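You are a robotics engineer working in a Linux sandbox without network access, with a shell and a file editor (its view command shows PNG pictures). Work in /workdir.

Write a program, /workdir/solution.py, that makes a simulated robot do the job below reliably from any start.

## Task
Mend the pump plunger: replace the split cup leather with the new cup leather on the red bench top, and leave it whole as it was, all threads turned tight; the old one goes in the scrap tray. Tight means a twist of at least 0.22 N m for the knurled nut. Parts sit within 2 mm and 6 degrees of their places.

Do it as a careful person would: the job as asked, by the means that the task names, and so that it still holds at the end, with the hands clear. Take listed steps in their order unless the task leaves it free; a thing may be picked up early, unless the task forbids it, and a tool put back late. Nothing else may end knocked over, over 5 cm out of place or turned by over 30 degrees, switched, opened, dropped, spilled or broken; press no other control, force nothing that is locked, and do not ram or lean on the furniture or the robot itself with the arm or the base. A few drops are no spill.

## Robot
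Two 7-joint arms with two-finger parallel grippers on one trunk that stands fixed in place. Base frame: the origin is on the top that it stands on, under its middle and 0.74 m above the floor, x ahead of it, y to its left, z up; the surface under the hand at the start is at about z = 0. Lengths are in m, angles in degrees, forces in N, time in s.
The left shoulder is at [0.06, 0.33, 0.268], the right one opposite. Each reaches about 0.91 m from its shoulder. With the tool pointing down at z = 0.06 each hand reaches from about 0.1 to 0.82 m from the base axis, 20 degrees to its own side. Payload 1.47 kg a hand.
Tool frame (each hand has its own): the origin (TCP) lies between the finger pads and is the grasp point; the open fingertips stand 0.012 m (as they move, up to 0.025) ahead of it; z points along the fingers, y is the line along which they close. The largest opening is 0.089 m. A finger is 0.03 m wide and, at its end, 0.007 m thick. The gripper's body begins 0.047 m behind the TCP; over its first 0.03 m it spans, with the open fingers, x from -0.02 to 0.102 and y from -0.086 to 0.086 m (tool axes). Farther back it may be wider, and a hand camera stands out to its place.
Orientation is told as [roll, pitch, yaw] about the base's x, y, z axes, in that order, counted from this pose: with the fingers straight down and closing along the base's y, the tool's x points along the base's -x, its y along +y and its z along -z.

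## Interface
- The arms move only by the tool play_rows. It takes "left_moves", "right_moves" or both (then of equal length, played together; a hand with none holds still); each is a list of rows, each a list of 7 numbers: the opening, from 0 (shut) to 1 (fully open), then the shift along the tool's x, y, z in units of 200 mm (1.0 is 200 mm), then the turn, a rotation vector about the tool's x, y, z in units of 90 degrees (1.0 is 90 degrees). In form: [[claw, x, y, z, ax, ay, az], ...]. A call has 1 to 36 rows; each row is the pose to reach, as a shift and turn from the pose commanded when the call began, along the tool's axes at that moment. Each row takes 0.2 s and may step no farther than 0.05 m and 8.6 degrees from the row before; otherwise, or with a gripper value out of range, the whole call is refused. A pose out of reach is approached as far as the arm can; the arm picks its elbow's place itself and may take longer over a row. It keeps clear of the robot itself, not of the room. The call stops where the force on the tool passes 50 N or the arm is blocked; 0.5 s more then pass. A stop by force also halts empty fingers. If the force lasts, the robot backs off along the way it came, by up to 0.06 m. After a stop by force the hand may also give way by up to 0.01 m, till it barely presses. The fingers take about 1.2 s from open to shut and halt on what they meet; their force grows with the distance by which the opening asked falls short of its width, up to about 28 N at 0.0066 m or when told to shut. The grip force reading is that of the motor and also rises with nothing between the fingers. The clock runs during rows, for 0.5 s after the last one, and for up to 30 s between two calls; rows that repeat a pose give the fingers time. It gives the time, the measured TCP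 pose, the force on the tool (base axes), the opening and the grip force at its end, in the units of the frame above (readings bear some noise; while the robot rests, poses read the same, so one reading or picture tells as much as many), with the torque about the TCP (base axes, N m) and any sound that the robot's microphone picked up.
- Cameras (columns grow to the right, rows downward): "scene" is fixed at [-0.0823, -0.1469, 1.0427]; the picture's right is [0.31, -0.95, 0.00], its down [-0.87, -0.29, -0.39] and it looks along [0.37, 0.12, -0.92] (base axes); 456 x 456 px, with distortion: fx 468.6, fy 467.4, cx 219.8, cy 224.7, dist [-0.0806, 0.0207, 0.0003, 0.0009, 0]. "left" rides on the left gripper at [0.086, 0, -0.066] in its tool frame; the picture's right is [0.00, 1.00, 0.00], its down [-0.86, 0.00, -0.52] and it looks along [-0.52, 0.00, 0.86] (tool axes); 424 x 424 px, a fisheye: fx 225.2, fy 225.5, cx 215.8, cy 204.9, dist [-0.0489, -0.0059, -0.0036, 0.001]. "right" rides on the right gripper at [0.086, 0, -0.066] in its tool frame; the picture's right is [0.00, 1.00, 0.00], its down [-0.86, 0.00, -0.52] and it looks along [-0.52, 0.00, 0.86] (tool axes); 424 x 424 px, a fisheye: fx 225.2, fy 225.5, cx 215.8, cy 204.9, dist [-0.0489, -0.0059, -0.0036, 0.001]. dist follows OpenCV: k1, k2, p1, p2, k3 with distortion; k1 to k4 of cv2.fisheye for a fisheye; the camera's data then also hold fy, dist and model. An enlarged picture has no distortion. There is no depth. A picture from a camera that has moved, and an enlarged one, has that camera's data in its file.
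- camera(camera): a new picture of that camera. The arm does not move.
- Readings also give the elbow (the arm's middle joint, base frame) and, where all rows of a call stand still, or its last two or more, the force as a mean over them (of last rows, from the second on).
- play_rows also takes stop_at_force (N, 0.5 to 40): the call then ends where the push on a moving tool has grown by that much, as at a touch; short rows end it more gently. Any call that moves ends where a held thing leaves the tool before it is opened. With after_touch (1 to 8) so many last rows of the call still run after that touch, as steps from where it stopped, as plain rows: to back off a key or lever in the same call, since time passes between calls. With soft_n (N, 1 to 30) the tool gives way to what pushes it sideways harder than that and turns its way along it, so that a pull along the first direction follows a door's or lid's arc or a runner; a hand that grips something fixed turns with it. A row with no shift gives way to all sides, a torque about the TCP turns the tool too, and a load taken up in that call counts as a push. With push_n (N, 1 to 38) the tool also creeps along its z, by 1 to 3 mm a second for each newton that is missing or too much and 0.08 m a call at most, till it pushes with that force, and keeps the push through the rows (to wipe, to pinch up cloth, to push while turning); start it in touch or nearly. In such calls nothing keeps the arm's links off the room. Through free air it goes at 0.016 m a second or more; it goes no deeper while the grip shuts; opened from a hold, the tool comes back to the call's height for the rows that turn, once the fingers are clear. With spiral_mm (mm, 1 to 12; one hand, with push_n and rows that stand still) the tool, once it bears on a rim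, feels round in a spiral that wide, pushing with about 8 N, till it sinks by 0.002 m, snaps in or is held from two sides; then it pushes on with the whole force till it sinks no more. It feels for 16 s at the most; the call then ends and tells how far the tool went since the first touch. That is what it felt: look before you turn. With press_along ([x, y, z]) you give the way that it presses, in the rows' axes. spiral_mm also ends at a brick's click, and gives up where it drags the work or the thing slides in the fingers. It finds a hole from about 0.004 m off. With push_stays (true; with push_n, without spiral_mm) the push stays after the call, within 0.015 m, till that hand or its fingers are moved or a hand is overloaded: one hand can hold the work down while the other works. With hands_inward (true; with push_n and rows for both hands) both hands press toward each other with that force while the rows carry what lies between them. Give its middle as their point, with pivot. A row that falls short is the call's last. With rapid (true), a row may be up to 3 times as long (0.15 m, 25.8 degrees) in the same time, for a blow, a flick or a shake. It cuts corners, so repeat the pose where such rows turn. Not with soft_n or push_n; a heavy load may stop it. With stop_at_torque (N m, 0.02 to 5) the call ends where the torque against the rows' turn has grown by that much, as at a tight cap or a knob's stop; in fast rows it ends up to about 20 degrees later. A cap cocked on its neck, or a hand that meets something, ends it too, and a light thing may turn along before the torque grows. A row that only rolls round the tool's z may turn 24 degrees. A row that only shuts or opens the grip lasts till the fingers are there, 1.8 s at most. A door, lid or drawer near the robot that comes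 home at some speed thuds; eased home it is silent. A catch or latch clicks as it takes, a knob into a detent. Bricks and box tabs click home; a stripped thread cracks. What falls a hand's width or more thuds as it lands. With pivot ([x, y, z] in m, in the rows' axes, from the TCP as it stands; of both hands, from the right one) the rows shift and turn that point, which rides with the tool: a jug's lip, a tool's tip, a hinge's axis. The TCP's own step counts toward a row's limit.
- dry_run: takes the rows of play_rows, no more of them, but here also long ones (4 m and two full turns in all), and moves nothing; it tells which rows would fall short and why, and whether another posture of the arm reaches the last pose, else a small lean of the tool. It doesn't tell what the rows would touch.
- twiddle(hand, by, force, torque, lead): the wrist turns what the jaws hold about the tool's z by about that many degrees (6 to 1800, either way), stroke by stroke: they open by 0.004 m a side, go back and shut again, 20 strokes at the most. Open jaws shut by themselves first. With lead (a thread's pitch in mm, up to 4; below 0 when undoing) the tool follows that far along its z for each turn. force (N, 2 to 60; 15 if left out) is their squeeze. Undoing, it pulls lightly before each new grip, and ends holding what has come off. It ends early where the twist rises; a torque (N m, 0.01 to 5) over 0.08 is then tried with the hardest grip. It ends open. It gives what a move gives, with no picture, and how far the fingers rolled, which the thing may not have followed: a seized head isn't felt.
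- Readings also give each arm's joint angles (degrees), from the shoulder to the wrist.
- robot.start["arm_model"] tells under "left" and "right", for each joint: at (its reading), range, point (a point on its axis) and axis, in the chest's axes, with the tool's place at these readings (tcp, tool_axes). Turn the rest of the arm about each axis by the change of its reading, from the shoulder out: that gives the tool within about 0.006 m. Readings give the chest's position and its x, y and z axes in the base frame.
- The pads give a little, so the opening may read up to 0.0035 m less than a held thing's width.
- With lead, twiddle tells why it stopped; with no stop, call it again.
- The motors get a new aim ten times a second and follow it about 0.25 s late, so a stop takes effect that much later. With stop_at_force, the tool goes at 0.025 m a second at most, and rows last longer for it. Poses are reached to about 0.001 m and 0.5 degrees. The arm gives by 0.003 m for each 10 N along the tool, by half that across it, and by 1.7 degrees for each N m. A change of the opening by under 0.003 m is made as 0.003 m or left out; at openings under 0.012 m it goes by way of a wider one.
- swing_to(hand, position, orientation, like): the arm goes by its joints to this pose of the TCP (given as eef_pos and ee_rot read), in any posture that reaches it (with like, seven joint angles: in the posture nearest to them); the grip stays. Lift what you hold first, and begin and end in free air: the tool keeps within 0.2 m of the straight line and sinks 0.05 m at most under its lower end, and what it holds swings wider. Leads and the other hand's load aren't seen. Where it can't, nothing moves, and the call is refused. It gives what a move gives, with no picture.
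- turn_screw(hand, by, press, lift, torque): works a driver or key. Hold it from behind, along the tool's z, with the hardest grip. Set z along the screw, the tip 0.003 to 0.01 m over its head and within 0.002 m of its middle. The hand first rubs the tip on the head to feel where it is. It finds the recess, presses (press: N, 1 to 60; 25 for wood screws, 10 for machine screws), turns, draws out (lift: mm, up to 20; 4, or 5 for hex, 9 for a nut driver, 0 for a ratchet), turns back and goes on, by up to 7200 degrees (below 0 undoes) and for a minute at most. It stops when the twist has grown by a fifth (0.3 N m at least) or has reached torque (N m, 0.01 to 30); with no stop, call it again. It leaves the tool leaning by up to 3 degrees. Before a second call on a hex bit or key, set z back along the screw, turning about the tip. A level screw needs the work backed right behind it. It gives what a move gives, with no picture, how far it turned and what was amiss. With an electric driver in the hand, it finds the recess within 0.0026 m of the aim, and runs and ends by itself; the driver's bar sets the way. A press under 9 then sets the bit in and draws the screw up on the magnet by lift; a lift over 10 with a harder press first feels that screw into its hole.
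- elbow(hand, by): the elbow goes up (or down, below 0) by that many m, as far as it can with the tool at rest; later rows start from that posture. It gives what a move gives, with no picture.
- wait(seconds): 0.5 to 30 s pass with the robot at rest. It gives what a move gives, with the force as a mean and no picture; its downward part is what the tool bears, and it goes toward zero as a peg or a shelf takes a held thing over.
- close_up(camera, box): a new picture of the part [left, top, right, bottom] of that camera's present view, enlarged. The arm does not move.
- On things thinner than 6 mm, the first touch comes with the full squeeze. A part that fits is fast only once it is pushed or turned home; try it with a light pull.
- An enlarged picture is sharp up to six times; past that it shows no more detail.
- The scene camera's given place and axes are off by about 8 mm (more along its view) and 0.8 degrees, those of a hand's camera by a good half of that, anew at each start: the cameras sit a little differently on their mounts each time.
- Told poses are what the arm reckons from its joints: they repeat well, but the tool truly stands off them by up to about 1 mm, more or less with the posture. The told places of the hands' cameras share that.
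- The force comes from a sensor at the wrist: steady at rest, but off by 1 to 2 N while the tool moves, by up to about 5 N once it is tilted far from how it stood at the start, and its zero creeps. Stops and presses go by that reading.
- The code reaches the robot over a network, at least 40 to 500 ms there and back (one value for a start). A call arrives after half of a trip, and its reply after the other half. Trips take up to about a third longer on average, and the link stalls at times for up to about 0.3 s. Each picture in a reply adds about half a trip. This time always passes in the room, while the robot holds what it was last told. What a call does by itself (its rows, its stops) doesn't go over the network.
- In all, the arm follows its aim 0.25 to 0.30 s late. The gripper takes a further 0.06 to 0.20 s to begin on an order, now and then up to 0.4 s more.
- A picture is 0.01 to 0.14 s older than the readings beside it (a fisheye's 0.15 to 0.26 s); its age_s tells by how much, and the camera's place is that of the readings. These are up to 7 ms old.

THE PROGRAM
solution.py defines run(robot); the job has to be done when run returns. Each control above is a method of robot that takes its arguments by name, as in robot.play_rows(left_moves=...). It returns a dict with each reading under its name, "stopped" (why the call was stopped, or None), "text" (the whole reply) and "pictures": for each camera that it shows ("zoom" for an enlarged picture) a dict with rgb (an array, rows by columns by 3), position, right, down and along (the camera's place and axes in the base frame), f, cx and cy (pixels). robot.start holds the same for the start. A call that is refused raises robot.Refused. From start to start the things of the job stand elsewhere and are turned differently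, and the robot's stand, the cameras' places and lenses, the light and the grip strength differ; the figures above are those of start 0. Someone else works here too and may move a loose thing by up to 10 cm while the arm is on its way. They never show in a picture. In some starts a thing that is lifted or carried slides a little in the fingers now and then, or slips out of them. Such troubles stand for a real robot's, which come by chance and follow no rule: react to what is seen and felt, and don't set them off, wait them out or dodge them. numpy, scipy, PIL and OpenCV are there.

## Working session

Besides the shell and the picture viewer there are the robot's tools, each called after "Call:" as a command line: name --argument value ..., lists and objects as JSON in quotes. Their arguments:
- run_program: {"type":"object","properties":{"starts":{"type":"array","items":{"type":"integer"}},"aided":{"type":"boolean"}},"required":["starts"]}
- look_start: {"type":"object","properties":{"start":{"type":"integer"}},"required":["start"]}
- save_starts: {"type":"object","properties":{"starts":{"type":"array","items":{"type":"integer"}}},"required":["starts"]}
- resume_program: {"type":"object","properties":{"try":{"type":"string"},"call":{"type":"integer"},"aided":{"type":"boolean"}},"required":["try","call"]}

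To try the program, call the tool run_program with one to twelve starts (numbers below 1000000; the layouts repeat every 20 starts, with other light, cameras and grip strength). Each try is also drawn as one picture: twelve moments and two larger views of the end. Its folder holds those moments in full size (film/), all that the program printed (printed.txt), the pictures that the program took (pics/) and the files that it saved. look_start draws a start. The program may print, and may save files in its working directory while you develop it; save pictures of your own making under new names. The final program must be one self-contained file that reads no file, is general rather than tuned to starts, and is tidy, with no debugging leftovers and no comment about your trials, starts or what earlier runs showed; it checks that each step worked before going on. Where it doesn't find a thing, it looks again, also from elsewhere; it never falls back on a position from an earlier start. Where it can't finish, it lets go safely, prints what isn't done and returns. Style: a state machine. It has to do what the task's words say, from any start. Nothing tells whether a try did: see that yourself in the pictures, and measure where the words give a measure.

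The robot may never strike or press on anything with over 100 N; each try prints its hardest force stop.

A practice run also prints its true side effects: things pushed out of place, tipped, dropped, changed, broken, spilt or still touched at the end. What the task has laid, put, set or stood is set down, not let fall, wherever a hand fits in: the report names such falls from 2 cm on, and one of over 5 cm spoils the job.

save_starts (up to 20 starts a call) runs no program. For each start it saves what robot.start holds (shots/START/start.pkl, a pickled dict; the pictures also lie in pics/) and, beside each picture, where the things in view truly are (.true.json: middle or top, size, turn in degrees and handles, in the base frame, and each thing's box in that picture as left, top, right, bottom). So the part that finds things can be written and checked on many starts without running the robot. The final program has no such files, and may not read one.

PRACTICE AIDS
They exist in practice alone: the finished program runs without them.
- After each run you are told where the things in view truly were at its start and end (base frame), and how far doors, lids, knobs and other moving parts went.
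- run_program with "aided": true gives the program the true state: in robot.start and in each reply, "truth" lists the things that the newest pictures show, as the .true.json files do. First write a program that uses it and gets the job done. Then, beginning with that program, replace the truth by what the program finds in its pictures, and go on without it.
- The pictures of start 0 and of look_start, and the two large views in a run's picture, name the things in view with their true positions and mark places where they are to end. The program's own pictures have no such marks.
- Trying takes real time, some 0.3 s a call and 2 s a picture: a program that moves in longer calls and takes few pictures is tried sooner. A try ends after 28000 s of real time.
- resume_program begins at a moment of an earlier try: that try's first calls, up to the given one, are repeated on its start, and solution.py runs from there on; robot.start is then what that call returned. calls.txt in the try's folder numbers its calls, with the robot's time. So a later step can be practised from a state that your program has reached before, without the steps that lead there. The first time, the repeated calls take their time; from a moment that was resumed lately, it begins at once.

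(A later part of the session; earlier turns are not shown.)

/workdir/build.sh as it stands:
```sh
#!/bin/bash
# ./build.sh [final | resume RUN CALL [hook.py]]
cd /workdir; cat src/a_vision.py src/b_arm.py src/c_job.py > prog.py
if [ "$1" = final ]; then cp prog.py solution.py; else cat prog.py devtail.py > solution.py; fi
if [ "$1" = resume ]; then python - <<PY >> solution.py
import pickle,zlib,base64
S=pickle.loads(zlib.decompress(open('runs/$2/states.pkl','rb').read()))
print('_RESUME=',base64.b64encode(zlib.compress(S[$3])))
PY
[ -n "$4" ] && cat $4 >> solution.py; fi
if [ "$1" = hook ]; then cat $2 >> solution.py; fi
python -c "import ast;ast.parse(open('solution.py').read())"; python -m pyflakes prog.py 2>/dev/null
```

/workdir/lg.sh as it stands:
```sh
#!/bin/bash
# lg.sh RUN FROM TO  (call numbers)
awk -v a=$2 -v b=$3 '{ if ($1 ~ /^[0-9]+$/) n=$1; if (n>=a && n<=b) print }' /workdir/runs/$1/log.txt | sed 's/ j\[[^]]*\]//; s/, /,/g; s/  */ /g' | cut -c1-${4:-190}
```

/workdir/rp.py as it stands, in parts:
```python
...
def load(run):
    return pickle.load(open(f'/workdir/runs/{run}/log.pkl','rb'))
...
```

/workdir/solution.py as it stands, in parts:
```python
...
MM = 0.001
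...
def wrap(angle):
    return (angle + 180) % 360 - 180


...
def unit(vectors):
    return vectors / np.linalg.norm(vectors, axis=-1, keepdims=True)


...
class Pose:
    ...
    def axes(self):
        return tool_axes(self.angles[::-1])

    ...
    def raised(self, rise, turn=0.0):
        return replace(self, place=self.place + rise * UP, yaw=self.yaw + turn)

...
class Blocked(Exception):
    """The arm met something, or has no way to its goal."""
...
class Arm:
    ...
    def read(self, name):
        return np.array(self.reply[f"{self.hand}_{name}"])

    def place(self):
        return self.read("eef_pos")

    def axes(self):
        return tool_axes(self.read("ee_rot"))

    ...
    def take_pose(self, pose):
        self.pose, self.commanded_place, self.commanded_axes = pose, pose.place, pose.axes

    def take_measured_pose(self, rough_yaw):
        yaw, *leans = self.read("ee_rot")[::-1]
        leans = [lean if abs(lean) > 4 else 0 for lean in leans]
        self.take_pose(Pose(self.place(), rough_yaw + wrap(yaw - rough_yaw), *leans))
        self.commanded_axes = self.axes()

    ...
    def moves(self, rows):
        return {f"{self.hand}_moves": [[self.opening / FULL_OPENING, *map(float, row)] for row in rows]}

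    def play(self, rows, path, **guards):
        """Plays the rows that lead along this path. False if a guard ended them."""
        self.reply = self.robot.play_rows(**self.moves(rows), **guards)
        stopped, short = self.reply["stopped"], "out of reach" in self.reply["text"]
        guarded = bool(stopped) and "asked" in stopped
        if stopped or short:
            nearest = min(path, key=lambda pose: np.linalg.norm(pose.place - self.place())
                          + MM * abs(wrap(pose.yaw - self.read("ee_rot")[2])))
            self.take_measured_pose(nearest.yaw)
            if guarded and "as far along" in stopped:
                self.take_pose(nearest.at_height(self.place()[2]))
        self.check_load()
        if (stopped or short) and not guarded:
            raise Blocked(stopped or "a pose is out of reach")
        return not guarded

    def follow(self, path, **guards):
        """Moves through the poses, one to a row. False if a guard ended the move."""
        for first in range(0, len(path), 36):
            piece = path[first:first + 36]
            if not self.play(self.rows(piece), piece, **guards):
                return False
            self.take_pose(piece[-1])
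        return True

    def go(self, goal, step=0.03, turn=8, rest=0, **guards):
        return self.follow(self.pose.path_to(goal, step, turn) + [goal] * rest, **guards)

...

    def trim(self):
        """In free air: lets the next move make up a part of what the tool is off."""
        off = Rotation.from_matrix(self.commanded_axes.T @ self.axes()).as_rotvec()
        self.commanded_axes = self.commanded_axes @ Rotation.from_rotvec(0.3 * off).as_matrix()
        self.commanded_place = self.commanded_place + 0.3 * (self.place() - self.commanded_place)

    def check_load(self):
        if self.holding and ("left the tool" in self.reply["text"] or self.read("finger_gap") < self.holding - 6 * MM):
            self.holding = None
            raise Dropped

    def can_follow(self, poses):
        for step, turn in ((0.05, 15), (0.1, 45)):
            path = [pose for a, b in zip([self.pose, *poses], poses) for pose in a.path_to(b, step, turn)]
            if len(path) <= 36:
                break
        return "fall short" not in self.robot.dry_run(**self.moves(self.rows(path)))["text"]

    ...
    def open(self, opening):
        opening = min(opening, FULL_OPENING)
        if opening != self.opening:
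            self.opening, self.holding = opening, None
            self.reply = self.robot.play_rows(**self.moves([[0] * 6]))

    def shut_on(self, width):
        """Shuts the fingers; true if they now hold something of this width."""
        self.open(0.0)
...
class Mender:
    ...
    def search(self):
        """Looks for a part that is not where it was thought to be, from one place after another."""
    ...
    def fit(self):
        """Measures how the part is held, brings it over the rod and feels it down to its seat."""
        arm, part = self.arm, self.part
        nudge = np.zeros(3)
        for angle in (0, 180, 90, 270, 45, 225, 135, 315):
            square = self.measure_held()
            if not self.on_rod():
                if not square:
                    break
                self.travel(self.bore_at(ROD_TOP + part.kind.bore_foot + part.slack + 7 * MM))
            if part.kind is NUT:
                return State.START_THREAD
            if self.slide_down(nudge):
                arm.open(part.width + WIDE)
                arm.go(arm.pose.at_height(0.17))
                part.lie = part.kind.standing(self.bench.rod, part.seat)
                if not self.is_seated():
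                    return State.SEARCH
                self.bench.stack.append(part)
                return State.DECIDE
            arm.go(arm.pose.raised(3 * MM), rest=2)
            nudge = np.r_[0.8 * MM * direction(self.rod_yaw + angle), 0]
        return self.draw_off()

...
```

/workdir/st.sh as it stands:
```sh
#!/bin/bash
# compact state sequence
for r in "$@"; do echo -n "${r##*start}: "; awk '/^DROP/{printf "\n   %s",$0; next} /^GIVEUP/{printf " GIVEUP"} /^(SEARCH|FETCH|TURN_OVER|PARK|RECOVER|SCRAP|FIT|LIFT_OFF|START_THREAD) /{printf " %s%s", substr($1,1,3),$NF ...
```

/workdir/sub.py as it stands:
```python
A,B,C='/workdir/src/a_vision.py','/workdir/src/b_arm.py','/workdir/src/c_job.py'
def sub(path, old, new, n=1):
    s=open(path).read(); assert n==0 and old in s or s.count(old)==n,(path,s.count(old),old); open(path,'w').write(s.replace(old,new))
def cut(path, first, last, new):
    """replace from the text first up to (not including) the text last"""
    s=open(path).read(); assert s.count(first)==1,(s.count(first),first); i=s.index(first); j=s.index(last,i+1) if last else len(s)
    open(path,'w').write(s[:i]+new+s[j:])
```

```bash
cd /workdir && python - <<'EOF'
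import glob,re,numpy as np
E=[]
for d in sorted(glob.glob('runs/03[0-3]_*')):
    for l in open(d+'/log.txt'):
        m=re.search(r'E r(\S+) t(\S+) z(\S+)',l)
        if m and not re.search(r'\[\d+\] |\[0\.\d+\] ',l.split('j[')[1]): E.append((np.linalg.norm([float(x) for x in m.groups()]),d,l.split()[0]))
e=np.array([x[0] for x in E]); print(len(e),np.percentile(e,[50,90,99,99.9,100]).round(2)); print(sorted(E)[-8:])
EOF
cat > tmp/e_sync.py <<'EOF'
from sub import *
sub(B, '''            self.reply = self.robot.play_rows(**self.moves([[0] * 6]))
''', '''            self.reply = self.robot.play_rows(**self.moves([[0] * 6]))
            if self.reply["stopped"]:
                self.take_measured_pose(self.pose.yaw)
''')
cut(B, "    def trim(self):", "    def check_load(self):", '''    def trim(self):
        """In free air: lets the next move make up a part of what the tool is off, or all of it if that is much."""
        shift, turn = self.place() - self.commanded_place, Rotation.from_matrix(self.commanded_axes.T @ self.axes())
        share = 0.3 if np.linalg.norm(shift) < 3 * MM else 1
        self.commanded_axes = self.commanded_axes @ Rotation.from_rotvec(share * turn.as_rotvec()).as_matrix()
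        self.commanded_place = self.commanded_place + share * shift

''')
sub(C, '''            arm.go(arm.pose.raised(3 * MM), rest=2)
''', '''            arm.go(arm.pose.raised(3 * MM), rest=2)
            arm.trim()
''')
EOF
PYTHONPATH=. python tmp/e_sync.py && ./build.sh final && awk 'length>120' solution.py; sed -i 's/_D\[.rng.\].uniform(3,4))\*MM/_D["rng"].uniform(3.5,6))*MM/' hooks/slide.py; grep -n uniform hooks/slide.py; ./build.sh hook hooks/slide.py
```

```text
4578 [0.57 1.14 1.92 2.26 2.52]
[(np.float64(2.2113344387495983), 'runs/031_start3144', '111'), (np.float64(2.2113344387495983), 'runs/033_start50077', '81'), (np.float64(2.2561028345356955), 'runs/030_start2015', '77'), (np.float64(2.2561028345356955), 'runs/031_start3316', '99'), (np.float64(2.3194827009486403), 'runs/032_start41002', '56'), (np.float64(2.328089345364563), 'runs/032_start41186', '83'), (np.float64(2.4269322199023193), 'runs/030_start2018', '93'), (np.float64(2.5179356624028344), 'runs/031_start3250', '81')]
18:        d=overlap-(_D['rng'].uniform(4,10) if part.kind is SPACER else _D["rng"].uniform(3.5,6))*MM
```

Call:
run_program --starts '[80017,80009,80016,80002,80007,80014,80019,80011]' --aided true

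```text
start 80017: the program ran to its end; ended at 701 s after 406 calls; force stops 0; side effects: none; picture: runs/039_start80017/film.png
truly, at the start (base frame, m): cup leather middle [0.312, -0.06, 0.008], turned -161.0 degrees; brass spacer middle [0.22, -0.05, 0.085], turned -90.0 degrees; cup leather middle [0.22, -0.05, 0.094], turned -90.0 degrees; iron follower middle [0.22, -0.05, 0.109], turned -90.0 degrees; fibre washer middle [0.22, -0.05, 0.119], turned -90.0 degrees; knurled nut middle [0.22, -0.05, 0.129], turned -90.0 degrees; split cup leather middle [0.22, -0.05, 0.064], turned -90.0 degrees; plunger scrap top [0.23, -0.25, 0.004], turned -90.0 degrees; plunger leaflet middle [0.516, 0.01, 0.133], turned -84.0 degrees
truly, at the end (base frame, m): cup leather middle [0.22, -0.05, 0.064], turned 74.0 degrees; brass spacer middle [0.22, -0.05, 0.085], turned -89.0 degrees; cup leather middle [0.22, -0.05, 0.094], turned -91.0 degrees; iron follower middle [0.221, -0.05, 0.109], turned -94.0 degrees; fibre washer middle [0.221, -0.05, 0.119], turned -96.0 degrees; knurled nut middle [0.22, -0.05, 0.129], turned -106.0 degrees; split cup leather middle [0.228, -0.252, 0.012], turned -143.0 degrees; plunger scrap top [0.23, -0.25, 0.004], turned -90.0 degrees; scrap tray middle [0.23, -0.25, 0.014], turned -90.0 degrees; plunger leaflet middle [0.516, 0.01, 0.133], turned -84.0 degrees
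SLIDE LIFT_OFF cup leather 9.9
SLIDE LIFT_OFF brass spacer 15.5
SLIDE LIFT_OFF split cup leather 2.9
SLIDE FETCH cup leather 8.5
SLIDE FETCH brass spacer 19.5
SLIDE FETCH cup leather 7.6
SLIDE FETCH knurled nut 8.8
The knurled nut left the fingers.
The plunger is mended.

start 80009: the program ran to its end; ended at 654 s after 373 calls; force stops 0; side effects: none; picture: runs/039_start80009/film.png
truly, at the start (base frame, m): cup leather middle [0.149, 0.081, 0.008], turned -130.0 degrees; brass spacer middle [0.262, -0.092, 0.085], turned -45.0 degrees; cup leather middle [0.262, -0.092, 0.094], turned -45.0 degrees; iron follower middle [0.262, -0.092, 0.109], turned -45.0 degrees; fibre washer middle [0.262, -0.092, 0.119], turned -45.0 degrees; knurled nut middle [0.262, -0.092, 0.129], turned -45.0 degrees; split cup leather middle [0.262, -0.092, 0.064], turned -45.0 degrees; plunger scrap top [0.41, -0.226, 0.004], turned -45.0 degrees; plunger leaflet middle [0.462, 0.025, 0.133], turned -55.0 degrees; scrap tray middle [0.41, -0.226, 0.014], turned -45.0 degrees
truly, at the end (base frame, m): cup leather middle [0.262, -0.092, 0.064], turned -149.0 degrees; brass spacer middle [0.261, -0.092, 0.085], turned -8.0 degrees; cup leather middle [0.261, -0.092, 0.094], turned -48.0 degrees; iron follower middle [0.262, -0.091, 0.109], turned -49.0 degrees; fibre washer middle [0.262, -0.092, 0.119], turned 157.0 degrees; knurled nut middle [0.262, -0.092, 0.129], turned 111.0 degrees; split cup leather middle [0.412, -0.227, 0.012], turned -62.0 degrees; plunger scrap top [0.41, -0.226, 0.004], turned -45.0 degrees; plunger leaflet middle [0.462, 0.025, 0.133], turned -55.0 degrees; scrap tray middle [0.41, -0.226, 0.014], turned -45.0 degrees
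SLIDE LIFT_OFF cup leather 7.9
SLIDE LIFT_OFF brass spacer 16.0
SLIDE LIFT_OFF split cup leather 4.2
The split cup leather left the fingers.
SLIDE FETCH cup leather 7.7
SLIDE FETCH brass spacer 17.5
SLIDE FETCH cup leather 8.1
SLIDE FETCH knurled nut 9.3
The plunger is mended.

start 80016: the program ran to its end; ended at 720 s after 387 calls; force stops 0; side effects: none; picture: runs/039_start80016/film.png
truly, at the start (base frame, m): cup leather middle [0.204, 0.236, 0.008], turned -39.0 degrees; brass spacer middle [0.262, 0.092, 0.085], turned -135.0 degrees; cup leather middle [0.262, 0.092, 0.094], turned -135.0 degrees; iron follower middle [0.262, 0.092, 0.109], turned -135.0 degrees; fibre washer middle [0.262, 0.092, 0.119], turned -135.0 degrees; knurled nut middle [0.262, 0.092, 0.129], turned -135.0 degrees; split cup leather middle [0.262, 0.092, 0.064], turned -135.0 degrees; plunger scrap top [0.127, -0.057, 0.004], turned -135.0 degrees; plunger leaflet middle [0.548, 0.004, 0.133], turned -151.0 degrees; scrap tray middle [0.127, -0.057, 0.014], turned -135.0 degrees
truly, at the end (base frame, m): cup leather middle [0.262, 0.092, 0.064], turned -173.0 degrees; brass spacer middle [0.262, 0.092, 0.085], turned -135.0 degrees; cup leather middle [0.262, 0.092, 0.094], turned -154.0 degrees; iron follower middle [0.261, 0.092, 0.109], turned -138.0 degrees; fibre washer middle [0.262, 0.092, 0.119], turned -150.0 degrees; knurled nut middle [0.262, 0.092, 0.129], turned 8.0 degrees; split cup leather middle [0.131, -0.06, 0.012], turned 138.0 degrees; plunger scrap top [0.127, -0.057, 0.004], turned -135.0 degrees; scrap tray middle [0.127, -0.057, 0.014], turned -135.0 degrees; plunger leaflet middle [0.548, 0.004, 0.133], turned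 -151.0 degrees
SLIDE LIFT_OFF cup leather 9.9
SLIDE LIFT_OFF brass spacer 14.8
SLIDE LIFT_OFF split cup leather 2.6
SLIDE FETCH cup leather 9.5
The cup leather left the fingers.
SLIDE FETCH brass spacer 16.7
SLIDE FETCH cup leather 7.7
The cup leather left the fingers.
SLIDE FETCH knurled nut 9.6
The plunger is mended.

start 80002: the program ran to its end; ended at 673 s after 313 calls; force stops 0; side effects: none; picture: runs/039_start80002/film.png
truly, at the start (base frame, m): cup leather middle [0.271, 0.262, 0.008], turned -90.0 degrees; brass spacer middle [0.403, 0.233, 0.085], turned -135.0 degrees; cup leather middle [0.403, 0.233, 0.094], turned -135.0 degrees; iron follower middle [0.403, 0.233, 0.109], turned -135.0 degrees; fibre washer middle [0.403, 0.233, 0.119], turned -135.0 degrees; knurled nut middle [0.403, 0.233, 0.129], turned -135.0 degrees; split cup leather middle [0.403, 0.233, 0.064], turned -135.0 degrees; plunger scrap top [0.269, 0.085, 0.004], turned -135.0 degrees; plunger leaflet middle [0.575, 0.071, 0.133], turned -133.0 degrees; scrap tray middle [0.269, 0.085, 0.014], turned -135.0 degrees
truly, at the end (base frame, m): cup leather middle [0.403, 0.234, 0.064], turned -149.0 degrees; brass spacer middle [0.403, 0.233, 0.085], turned -178.0 degrees; cup leather middle [0.403, 0.234, 0.094], turned 172.0 degrees; iron follower middle [0.403, 0.233, 0.109], turned -98.0 degrees; fibre washer middle [0.403, 0.233, 0.119], turned -140.0 degrees; knurled nut middle [0.403, 0.233, 0.129], turned 14.0 degrees; split cup leather middle [0.271, 0.088, 0.012], turned -168.0 degrees; plunger scrap top [0.269, 0.085, 0.004], turned -135.0 degrees; plunger leaflet middle [0.575, 0.071, 0.133], turned -133.0 degrees; scrap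 tray middle [0.269, 0.085, 0.014], turned -135.0 degrees
SLIDE LIFT_OFF cup leather 9.4
SLIDE LIFT_OFF brass spacer 19.5
SLIDE LIFT_OFF split cup leather 3.4
SLIDE FETCH cup leather 9.1
SLIDE FETCH brass spacer 18.0
SLIDE FETCH cup leather 9.2
SLIDE FETCH knurled nut 9.8
The plunger is mended.

start 80007: the program ran to its end; ended at 676 s after 357 calls; force stops 0; side effects: none; picture: runs/039_start80007/film.png
truly, at the start (base frame, m): cup leather middle [0.112, 0.073, 0.008], turned -53.0 degrees; brass spacer middle [0.22, 0.0, 0.085], turned -90.0 degrees; cup leather middle [0.22, 0.0, 0.094], turned -90.0 degrees; iron follower middle [0.22, 0.0, 0.109], turned -90.0 degrees; fibre washer middle [0.22, 0.0, 0.119], turned -90.0 degrees; knurled nut middle [0.22, 0.0, 0.129], turned -90.0 degrees; split cup leather middle [0.22, 0.0, 0.064], turned -90.0 degrees; plunger scrap top [0.23, -0.2, 0.004], turned -90.0 degrees; plunger leaflet middle [0.512, 0.159, 0.133], turned -90.0 degrees; scrap tray middle [0.23, -0.2, 0.014], turned -90.0 degrees
truly, at the end (base frame, m): cup leather middle [0.22, 0.0, 0.064], turned -52.0 degrees; brass spacer middle [0.22, 0.0, 0.085], turned -89.0 degrees; cup leather middle [0.22, 0.0, 0.094], turned -81.0 degrees; iron follower middle [0.22, 0.0, 0.109], turned -94.0 degrees; fibre washer middle [0.22, 0.0, 0.119], turned -95.0 degrees; knurled nut middle [0.22, 0.0, 0.129], turned 54.0 degrees; split cup leather middle [0.232, -0.195, 0.012], turned -149.0 degrees; plunger scrap top [0.23, -0.2, 0.004], turned -90.0 degrees; scrap tray middle [0.23, -0.2, 0.014], turned -90.0 degrees; plunger leaflet middle [0.512, 0.159, 0.133], turned -90.0 degrees
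SLIDE LIFT_OFF cup leather 9.7
SLIDE LIFT_OFF brass spacer 18.5
SLIDE LIFT_OFF split cup leather 4.3
SLIDE FETCH cup leather 7.8
SLIDE FETCH brass spacer 15.0
SLIDE FETCH cup leather 9.4
The cup leather left the fingers.
SLIDE FETCH knurled nut 9.6
The plunger is mended.

start 80014: the program ran to its end; ended at 666 s after 384 calls; force stops 0; side effects: none; picture: runs/039_start80014/film.png
truly, at the start (base frame, m): cup leather middle [0.252, 0.153, 0.008], turned 45.0 degrees; brass spacer middle [0.27, -0.1, 0.085], turned -90.0 degrees; cup leather middle [0.27, -0.1, 0.094], turned -90.0 degrees; iron follower middle [0.27, -0.1, 0.109], turned -90.0 degrees; fibre washer middle [0.27, -0.1, 0.119], turned -90.0 degrees; knurled nut middle [0.27, -0.1, 0.129], turned -90.0 degrees; split cup leather middle [0.27, -0.1, 0.064], turned -90.0 degrees; plunger scrap top [0.28, -0.3, 0.004], turned -90.0 degrees; plunger leaflet middle [0.545, 0.023, 0.133], turned -73.0 degrees; scrap tray middle [0.28, -0.3, 0.014], turned -90.0 degrees
truly, at the end (base frame, m): cup leather middle [0.27, -0.1, 0.064], turned -142.0 degrees; brass spacer middle [0.27, -0.1, 0.085], turned -94.0 degrees; cup leather middle [0.27, -0.1, 0.094], turned -99.0 degrees; iron follower middle [0.27, -0.1, 0.109], turned -123.0 degrees; fibre washer middle [0.271, -0.1, 0.119], turned -94.0 degrees; knurled nut middle [0.27, -0.1, 0.129], turned 32.0 degrees; split cup leather middle [0.285, -0.3, 0.012], turned -141.0 degrees; plunger scrap top [0.28, -0.3, 0.004], turned -90.0 degrees; scrap tray middle [0.28, -0.3, 0.014], turned -90.0 degrees; plunger leaflet middle [0.545, 0.023, 0.133], turned -73.0 degrees
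The iron follower left the fingers.
SLIDE LIFT_OFF cup leather 9.3
SLIDE LIFT_OFF brass spacer 17.9
SLIDE LIFT_OFF split cup leather 3.3
SLIDE FETCH cup leather 8.2
SLIDE FETCH brass spacer 18.0
SLIDE FETCH cup leather 7.9
The iron follower left the fingers.
SLIDE FETCH knurled nut 8.9
The knurled nut left the fingers.
The plunger is mended.

start 80019: the program ran to its end; ended at 671 s after 370 calls; force stops 0; side effects: none; picture: runs/039_start80019/film.png
truly, at the start (base frame, m): cup leather middle [0.471, 0.197, 0.008], turned 109.0 degrees; brass spacer middle [0.332, 0.163, 0.085], turned -135.0 degrees; cup leather middle [0.332, 0.163, 0.094], turned -135.0 degrees; iron follower middle [0.332, 0.163, 0.109], turned -135.0 degrees; fibre washer middle [0.332, 0.163, 0.119], turned -135.0 degrees; knurled nut middle [0.332, 0.163, 0.129], turned -135.0 degrees; split cup leather middle [0.332, 0.163, 0.064], turned -135.0 degrees; plunger scrap top [0.198, 0.014, 0.004], turned -135.0 degrees; plunger leaflet middle [0.58, 0.065, 0.133], turned -139.0 degrees; scrap tray middle [0.198, 0.014, 0.014], turned -135.0 degrees
truly, at the end (base frame, m): cup leather middle [0.332, 0.163, 0.064], turned 34.0 degrees; brass spacer middle [0.332, 0.163, 0.085], turned -136.0 degrees; cup leather middle [0.332, 0.163, 0.094], turned -138.0 degrees; iron follower middle [0.333, 0.163, 0.109], turned -140.0 degrees; fibre washer middle [0.333, 0.163, 0.119], turned -141.0 degrees; knurled nut middle [0.332, 0.163, 0.129], turned -31.0 degrees; split cup leather middle [0.199, 0.012, 0.012], turned -150.0 degrees; plunger scrap top [0.198, 0.014, 0.004], turned -135.0 degrees; plunger leaflet middle [0.58, 0.065, 0.133], turned -139.0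 degrees; scrap tray middle [0.198, 0.014, 0.014], turned -135.0 degrees
SLIDE LIFT_OFF cup leather 8.5
SLIDE LIFT_OFF brass spacer 15.8
SLIDE LIFT_OFF split cup leather 4.0
SLIDE FETCH cup leather 7.8
SLIDE FETCH brass spacer 19.3
SLIDE FETCH cup leather 7.8
SLIDE FETCH knurled nut 9.8
The knurled nut left the fingers.
The plunger is mended.

start 80011: the program ran to its end; ended at 245 s after 160 calls; force stops 0; side effects: none; picture: runs/039_start80011/film.png
truly, at the start (base frame, m): cup leather middle [0.173, 0.289, 0.008], turned -62.0 degrees; brass spacer middle [0.22, 0.05, 0.085], turned -90.0 degrees; cup leather middle [0.22, 0.05, 0.094], turned -90.0 degrees; iron follower middle [0.22, 0.05, 0.109], turned -90.0 degrees; fibre washer middle [0.22, 0.05, 0.119], turned -90.0 degrees; knurled nut middle [0.22, 0.05, 0.129], turned -90.0 degrees; split cup leather middle [0.22, 0.05, 0.064], turned -90.0 degrees; plunger scrap top [0.23, -0.15, 0.004], turned -90.0 degrees; plunger leaflet middle [0.51, 0.078, 0.133], turned -104.0 degrees; scrap tray middle [0.23, -0.15, 0.014], turned -90.0 degrees
truly, at the end (base frame, m): cup leather middle [0.173, 0.289, 0.008], turned -62.0 degrees; brass spacer middle [0.22, 0.05, 0.085], turned -90.0 degrees; cup leather middle [0.22, 0.05, 0.094], turned -90.0 degrees; iron follower middle [0.34, -0.23, 0.008], turned -151.0 degrees; fibre washer middle [0.14, -0.069, 0.002], turned -154.0 degrees; knurled nut middle [0.28, 0.171, 0.008], turned -41.0 degrees; split cup leather middle [0.22, 0.05, 0.064], turned -90.0 degrees; plunger scrap top [0.23, -0.15, 0.004], turned -90.0 degrees; scrap tray middle [0.23, -0.15, 0.014], turned -90.0 degrees; plunger leaflet middle [0.51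, 0.078, 0.133], turned -104.0 degrees
The knurled nut left the fingers.
SLIDE LIFT_OFF cup leather 9.1
The cup leather left the fingers.
LIFT_OFF was hindered: row 1 steps farther than a row can; nothing moved
LIFT_OFF was hindered: row 1 steps farther than a row can; nothing moved
LIFT_OFF was hindered: row 1 steps farther than a row can; nothing moved
LIFT_OFF was hindered: row 1 steps farther than a row can; nothing moved
LIFT_OFF was hindered: row 1 steps farther than a row can; nothing moved
LIFT_OFF was hindered: row 1 steps farther than a row can; nothing moved
LIFT_OFF was hindered: row 1 steps farther than a row can; nothing moved
LIFT_OFF was hindered: row 1 steps farther than a row can; nothing moved
LIFT_OFF was hindered: row 1 steps farther than a row can; nothing moved
LIFT_OFF was hindered: row 1 steps farther than a row can; nothing moved
LIFT_OFF was hindered: row 1 steps farther than a row can; nothing moved
Stopped: the step LIFT_OFF keeps failing. Not done: the split leather is not in the tray, the plunger is not put together with the new leather, the nut is not known to be tight.
```

```bash
cd /workdir && ./lg.sh 039_start80011 136 156 260; ./st.sh runs/039_*
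```

```text
 136 [221.4] r p[0.3402,-0.2303,0.0253] r[0.0,0.0,-170.5] F[-0.2,-0.2,0.0] Mz-0.01 g0.0664 T[0.34,-0.23,0.008] y-151 t0 
 137 [222.4] r p[0.3392,-0.2307,0.0806] r[0.0,0.1,-170.5] F[0.2,-0.1,0.2] Mz-0.01 g0.0664 T[0.34,-0.23,0.008] y-151 t0 E r-0.9 t-0.1 z0.5
DECIDE iron follower @ 137
LIFT_OFF cup leather @ 137
 138 [223.8] r p[0.3393,-0.2307,0.0805] r[0.0,0.1,-170.5] F[-0.1,-0.2,0.0] Mz-0.01 g0.0704 T[0.22,0.05,0.094] y-90 t0 
 139 [227.6] r p[0.2206,0.0494,0.1704] r[-0.2,0.0,-112.8] F[0.1,-0.2,0.0] Mz-0.02 g0.0704 T[0.22,0.05,0.094] y-90 t0 E r-0.4 t0.2 z0.4
 140 [230.6] r p[0.2208,0.0495,0.1106] r[-0.2,0.0,-112.9] F[0.0,-0.1,0.1] Mz-0.02 g0.0704 T[0.22,0.05,0.094] y-90 t0 [8] E r-0.2 t0.1 z0.2
 141 [231.4] r p[0.2215,0.0493,0.1198] r[-0.2,0.0,-112.9] F[0.0,-0.1,0.0] Mz-0.02 g0.0704 T[0.22,0.05,0.094] y-90 t0 E r-0.1 t-0.7 z0.2
 SLIDE cup leather 9.1
 142 [233.4] r p[0.2216,0.0496,0.1202] r[-0.3,0.0,-112.9] F[-0.2,-0.9,2.9] Mz0.0 g0.0536 T[0.221,0.05,0.095] y-90 t2 
 143 [234.9] r p[0.2244,0.048,0.1422] r[0.2,0.2,-113.3] F[6.3,-2.5,-0.4] Mz0.0 g0.0436 T[0.22,0.05,0.113] y-91 t8 [15] 
SEARCH cup leather @ 143
 144 [236.6] r p[0.2243,0.0476,0.1425] r[-0.2,0.1,-113.0] F[0.0,-0.1,0.0] Mz-0.02 g0.0652 T[0.22,0.05,0.094] y-90 t0 
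 145 [240.4] r p[0.2209,0.0493,0.2221] r[-0.2,0.1,-113.0] F[-0.1,-0.2,-0.2] Mz-0.02 g0.0652 T[0.22,0.05,0.094] y-90 t0 [20] E r-0.3 t-0.1 z22.1
 146 [241.6] r p[0.2209,0.0494,0.222] r[-0.2,0.1,-113.0] F[-0.1,-0.1,-0.3] Mz-0.02 g0.0888 T[0.22,0.05,0.094] y-90 t0 
 147 [242.4] r p[0.2209,0.0494,0.222] r[-0.2,0.1,-113.0] F[-0.1,-0.1,-0.3] Mz-0.02 g0.0888 T[0.22,0.05,0.094] y-90 t0 E r-0.2 t-0.1 z22.0
 148 close_up
 FIT level cup leather [221.2,49.4,94.1] t 0 az 70 exp [220.9,49.6,94.0] m 0.89 c 0.99
LIFT_OFF cup leather @ 148
 149 [243.9] r p[0.2209,0.0493,0.2219] r[-0.2,0.1,-113.0] F[-0.1,-0.2,-0.3] Mz-0.02 g0.07 T[0.22,0.05,0.094] y-90 t0 
150 play_rows REFUSED row 1 steps farther than a row can; nothing moved
RECOVER cup leather @ 150
DECIDE cup leather @ 150
LIFT_OFF cup leather @ 150
151 play_rows REFUSED row 1 steps farther than a row can; nothing moved
RECOVER cup leather @ 151
DECIDE cup leather @ 151
LIFT_OFF cup leather @ 151
152 play_rows REFUSED row 1 steps farther than a row can; nothing moved
RECOVER cup leather @ 152
DECIDE cup leather @ 152
LIFT_OFF cup leather @ 152
153 play_rows REFUSED row 1 steps farther than a row can; nothing moved
RECOVER cup leather @ 153
DECIDE cup leather @ 153
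LIFT_OFF cup leather @ 153
154 play_rows REFUSED row 1 steps farther than a row can; nothing moved
RECOVER cup leather @ 154
DECIDE cup leather @ 154
LIFT_OFF cup leather @ 154
155 play_rows REFUSED row 1 steps farther than a row can; nothing moved
RECOVER cup leather @ 155
DECIDE cup leather @ 155
LIFT_OFF cup leather @ 155
156 play_rows REFUSED row 1 steps farther than a row can; nothing moved
RECOVER cup leather @ 156
DECIDE cup leather @ 156
LIFT_OFF cup leather @ 156
80002:  PAR88 LIF94 PAR99 LIF104 PAR109 LIF115 PAR121 LIF127 PAR133 PAR138 LIF143 SCR149 FET158 FET161 FIT168 FET179 FIT187 FET197 FIT205 FET215 FIT222 FET229 FIT236 FET243 FIT251 STA253
80007:  PAR109 LIF114 PAR119 LIF124 PAR129 LIF134 REC139 LIF141 PAR146 LIF151 PAR157 PAR162 LIF167 REC172 LIF174 SCR179 FET188 FET192 FIT200 FET209 FIT217 FET228 SEA236 FET243 FIT250 FET260 FIT267 FET274 FIT281 FET288 FIT296 STA298
80009:  PAR110 LIF115 PAR120 LIF125 PAR130 LIF135 PAR141 LIF146 PAR152 PAR158 LIF163 SEA169 LIF174 SCR179 FET188 FIT196 FET204 FIT212 FET222 FIT230 FET237 FIT244 FET251 SEA257 FET264 FIT271 FET278 FIT286 STA288 FIT290 PAR291 FET296 FIT303 STA305
80011:  PAR108 SEA110 LIF117 PAR122 LIF127 PAR132 LIF137 SEA143 LIF148 REC150 LIF150 REC151 LIF151 REC152 LIF152 REC153 LIF153 REC154 LIF154 REC155 LIF155 REC156 LIF156 REC157 LIF157 REC158 LIF158 REC159 LIF159 REC160 LIF160
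80014:  PAR109 LIF114 PAR119 LIF124 PAR129 SEA131 LIF138 REC143 LIF145 PAR150 LIF155 PAR161 PAR166 LIF172 SCR178 FET187 SEA191 FET197 FIT211 FET223 FIT231 FET241 FIT249 FET256 FIT263 SEA265 FET272 FIT279 FET286 FIT293 FET300 SEA308 FET315 FIT322 STA324
80016:  PAR107 LIF113 PAR119 LIF125 PAR130 LIF135 REC140 LIF142 PAR147 LIF152 PAR158 PAR163 LIF168 SCR174 FET183 PAR204 FET210 SEA218 FET225 FIT232 FET240 FIT248 FET258 SEA266 FET273 FIT280 FET287 FIT294 FET301 FIT308 FET315 FIT323 STA325
80017:  PAR113 LIF118 PAR123 LIF128 PAR133 LIF138 REC143 LIF145 PAR150 LIF155 PAR161 PAR166 LIF172 SCR178 FET188 SEA191 FET197 SEA204 FET217 FIT224 FET232 FIT241 FET251 FIT259 FET269 FIT276 FET283 FIT290 FET297 FIT305 STA307 SEA309 PAR323 FET328 FIT335 STA337
80019:  PAR107 LIF112 PAR117 LIF122 PAR127 LIF132 PAR138 LIF143 PAR149 PAR154 LIF159 SCR165 FET174 FIT181 FET191 FIT199 FET207 FIT215 FET225 FIT232 FET239 FIT246 FET253 FIT261 STA263 SEA265 PAR285 FET290 FIT297 STA300
```

```bash
cd /workdir && cat > tmp/e_sync2.py <<'EOF'
from sub import *
cut(B, "    def play(self, rows, path, **guards):", "    def follow(self, path, **guards):", '''    def play(self, rows, path, **guards):
        """Plays the rows that lead along this path. False if a guard ended them."""
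        way = path[-1].place - self.pose.place
        self.reply = self.robot.play_rows(**self.moves(rows), **guards)
        stopped, short = self.reply["stopped"], "out of reach" in self.reply["text"]
        guarded = bool(stopped) and "asked" in stopped
        if stopped or short or self.has_lost_load():
            nearest = min(path, key=lambda pose: np.linalg.norm(pose.place - self.place())
                          + MM * abs(wrap(pose.yaw - self.read("ee_rot")[2])))
            self.take_measured_pose(nearest.yaw)
            if guarded and "as far along" in stopped and way.any():
                onward = unit(way) * (unit(way) @ (self.place() - nearest.place))
                self.take_pose(replace(nearest, place=nearest.place + onward))
        self.check_load()
        if (stopped or short) and not guarded:
            raise Blocked(stopped or "a pose is out of reach")
        return not guarded

''')
cut(B, "    def trim(self):", "    def can_follow(self, poses):", '''    def trim(self):
        """In free air: lets the next move make up a part of what the tool is off, or all of it if that is much."""
        shift, turn = self.place() - self.commanded_place, Rotation.from_matrix(self.commanded_axes.T @ self.axes())
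        if np.linalg.norm(shift) > 3 * MM:
            self.take_measured_pose(self.pose.yaw)
        else:
            self.commanded_axes = self.commanded_axes @ Rotation.from_rotvec(0.3 * turn.as_rotvec()).as_matrix()
            self.commanded_place = self.commanded_place + 0.3 * shift

    def has_lost_load(self):
        return self.holding and ("left the tool" in self.reply["text"]
                                 or self.read("finger_gap") < self.holding - 6 * MM)

    def check_load(self):
        if self.has_lost_load():
            self.holding = None
            raise Dropped

''')
EOF
PYTHONPATH=. python tmp/e_sync2.py && ./build.sh final && awk 'length>120' solution.py; python - <<'EOF'
# which stop texts have occurred, and with which guards?
import pickle,glob,re,collections
C=collections.Counter()
for d in sorted(glob.glob('/workdir/runs/03[0-9]_*/log.pkl')):
    s,L,F=pickle.load(open(d,'rb'))
    for n,kw,x in L:
        st=x.get('stopped') or x.get('refused')
        if st: C[n,re.sub(r'\d+','N',st).replace('left hand','hand').replace('right hand','hand'),tuple(k for k in kw if k.startswith('stop'))]+=1
        elif 'left the tool' in x.get('text',''): C[n,'TEXT ONLY: '+[l for l in x['text'].split('\n') if 'left the tool' in l][0]]+=1
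for k,v in C.most_common(): print(v,k)
EOF
```

```text
917 ('play_rows', "stopped in row N (hand): the force on the tool changed by as much as was asked; the commanded pose now lies on the row's line, as far along as the tool got", ('stop_at_force',))
62 ('play_rows', 'stopped in row N (hand): the torque grew by the amount asked; the commanded pose is now the measured one', ('stop_at_torque',))
30 ('play_rows', 'stopped in row N (hand): the held thing left the tool; the commanded pose is now the measured one', ())
13 ('play_rows', 'stopped in row N (hand): the held thing left the tool; the commanded pose is now the measured one', ('stop_at_force',))
11 ('play_rows', 'row N steps farther than a row can; nothing moved', ())
2 ('play_rows', 'stopped in row N (hand): the force on the tool passed its limit at N N (the readings are from after the stop); the commanded pose is now the measured one', ())
```

```bash
cd /workdir && sed -i 's/_D\["rng"\].uniform(3.5,6))/_D["rng"].uniform(3.3,5.5))/' hooks/slide.py && ./build.sh hook hooks/slide.py
```

```text
(no output)
```

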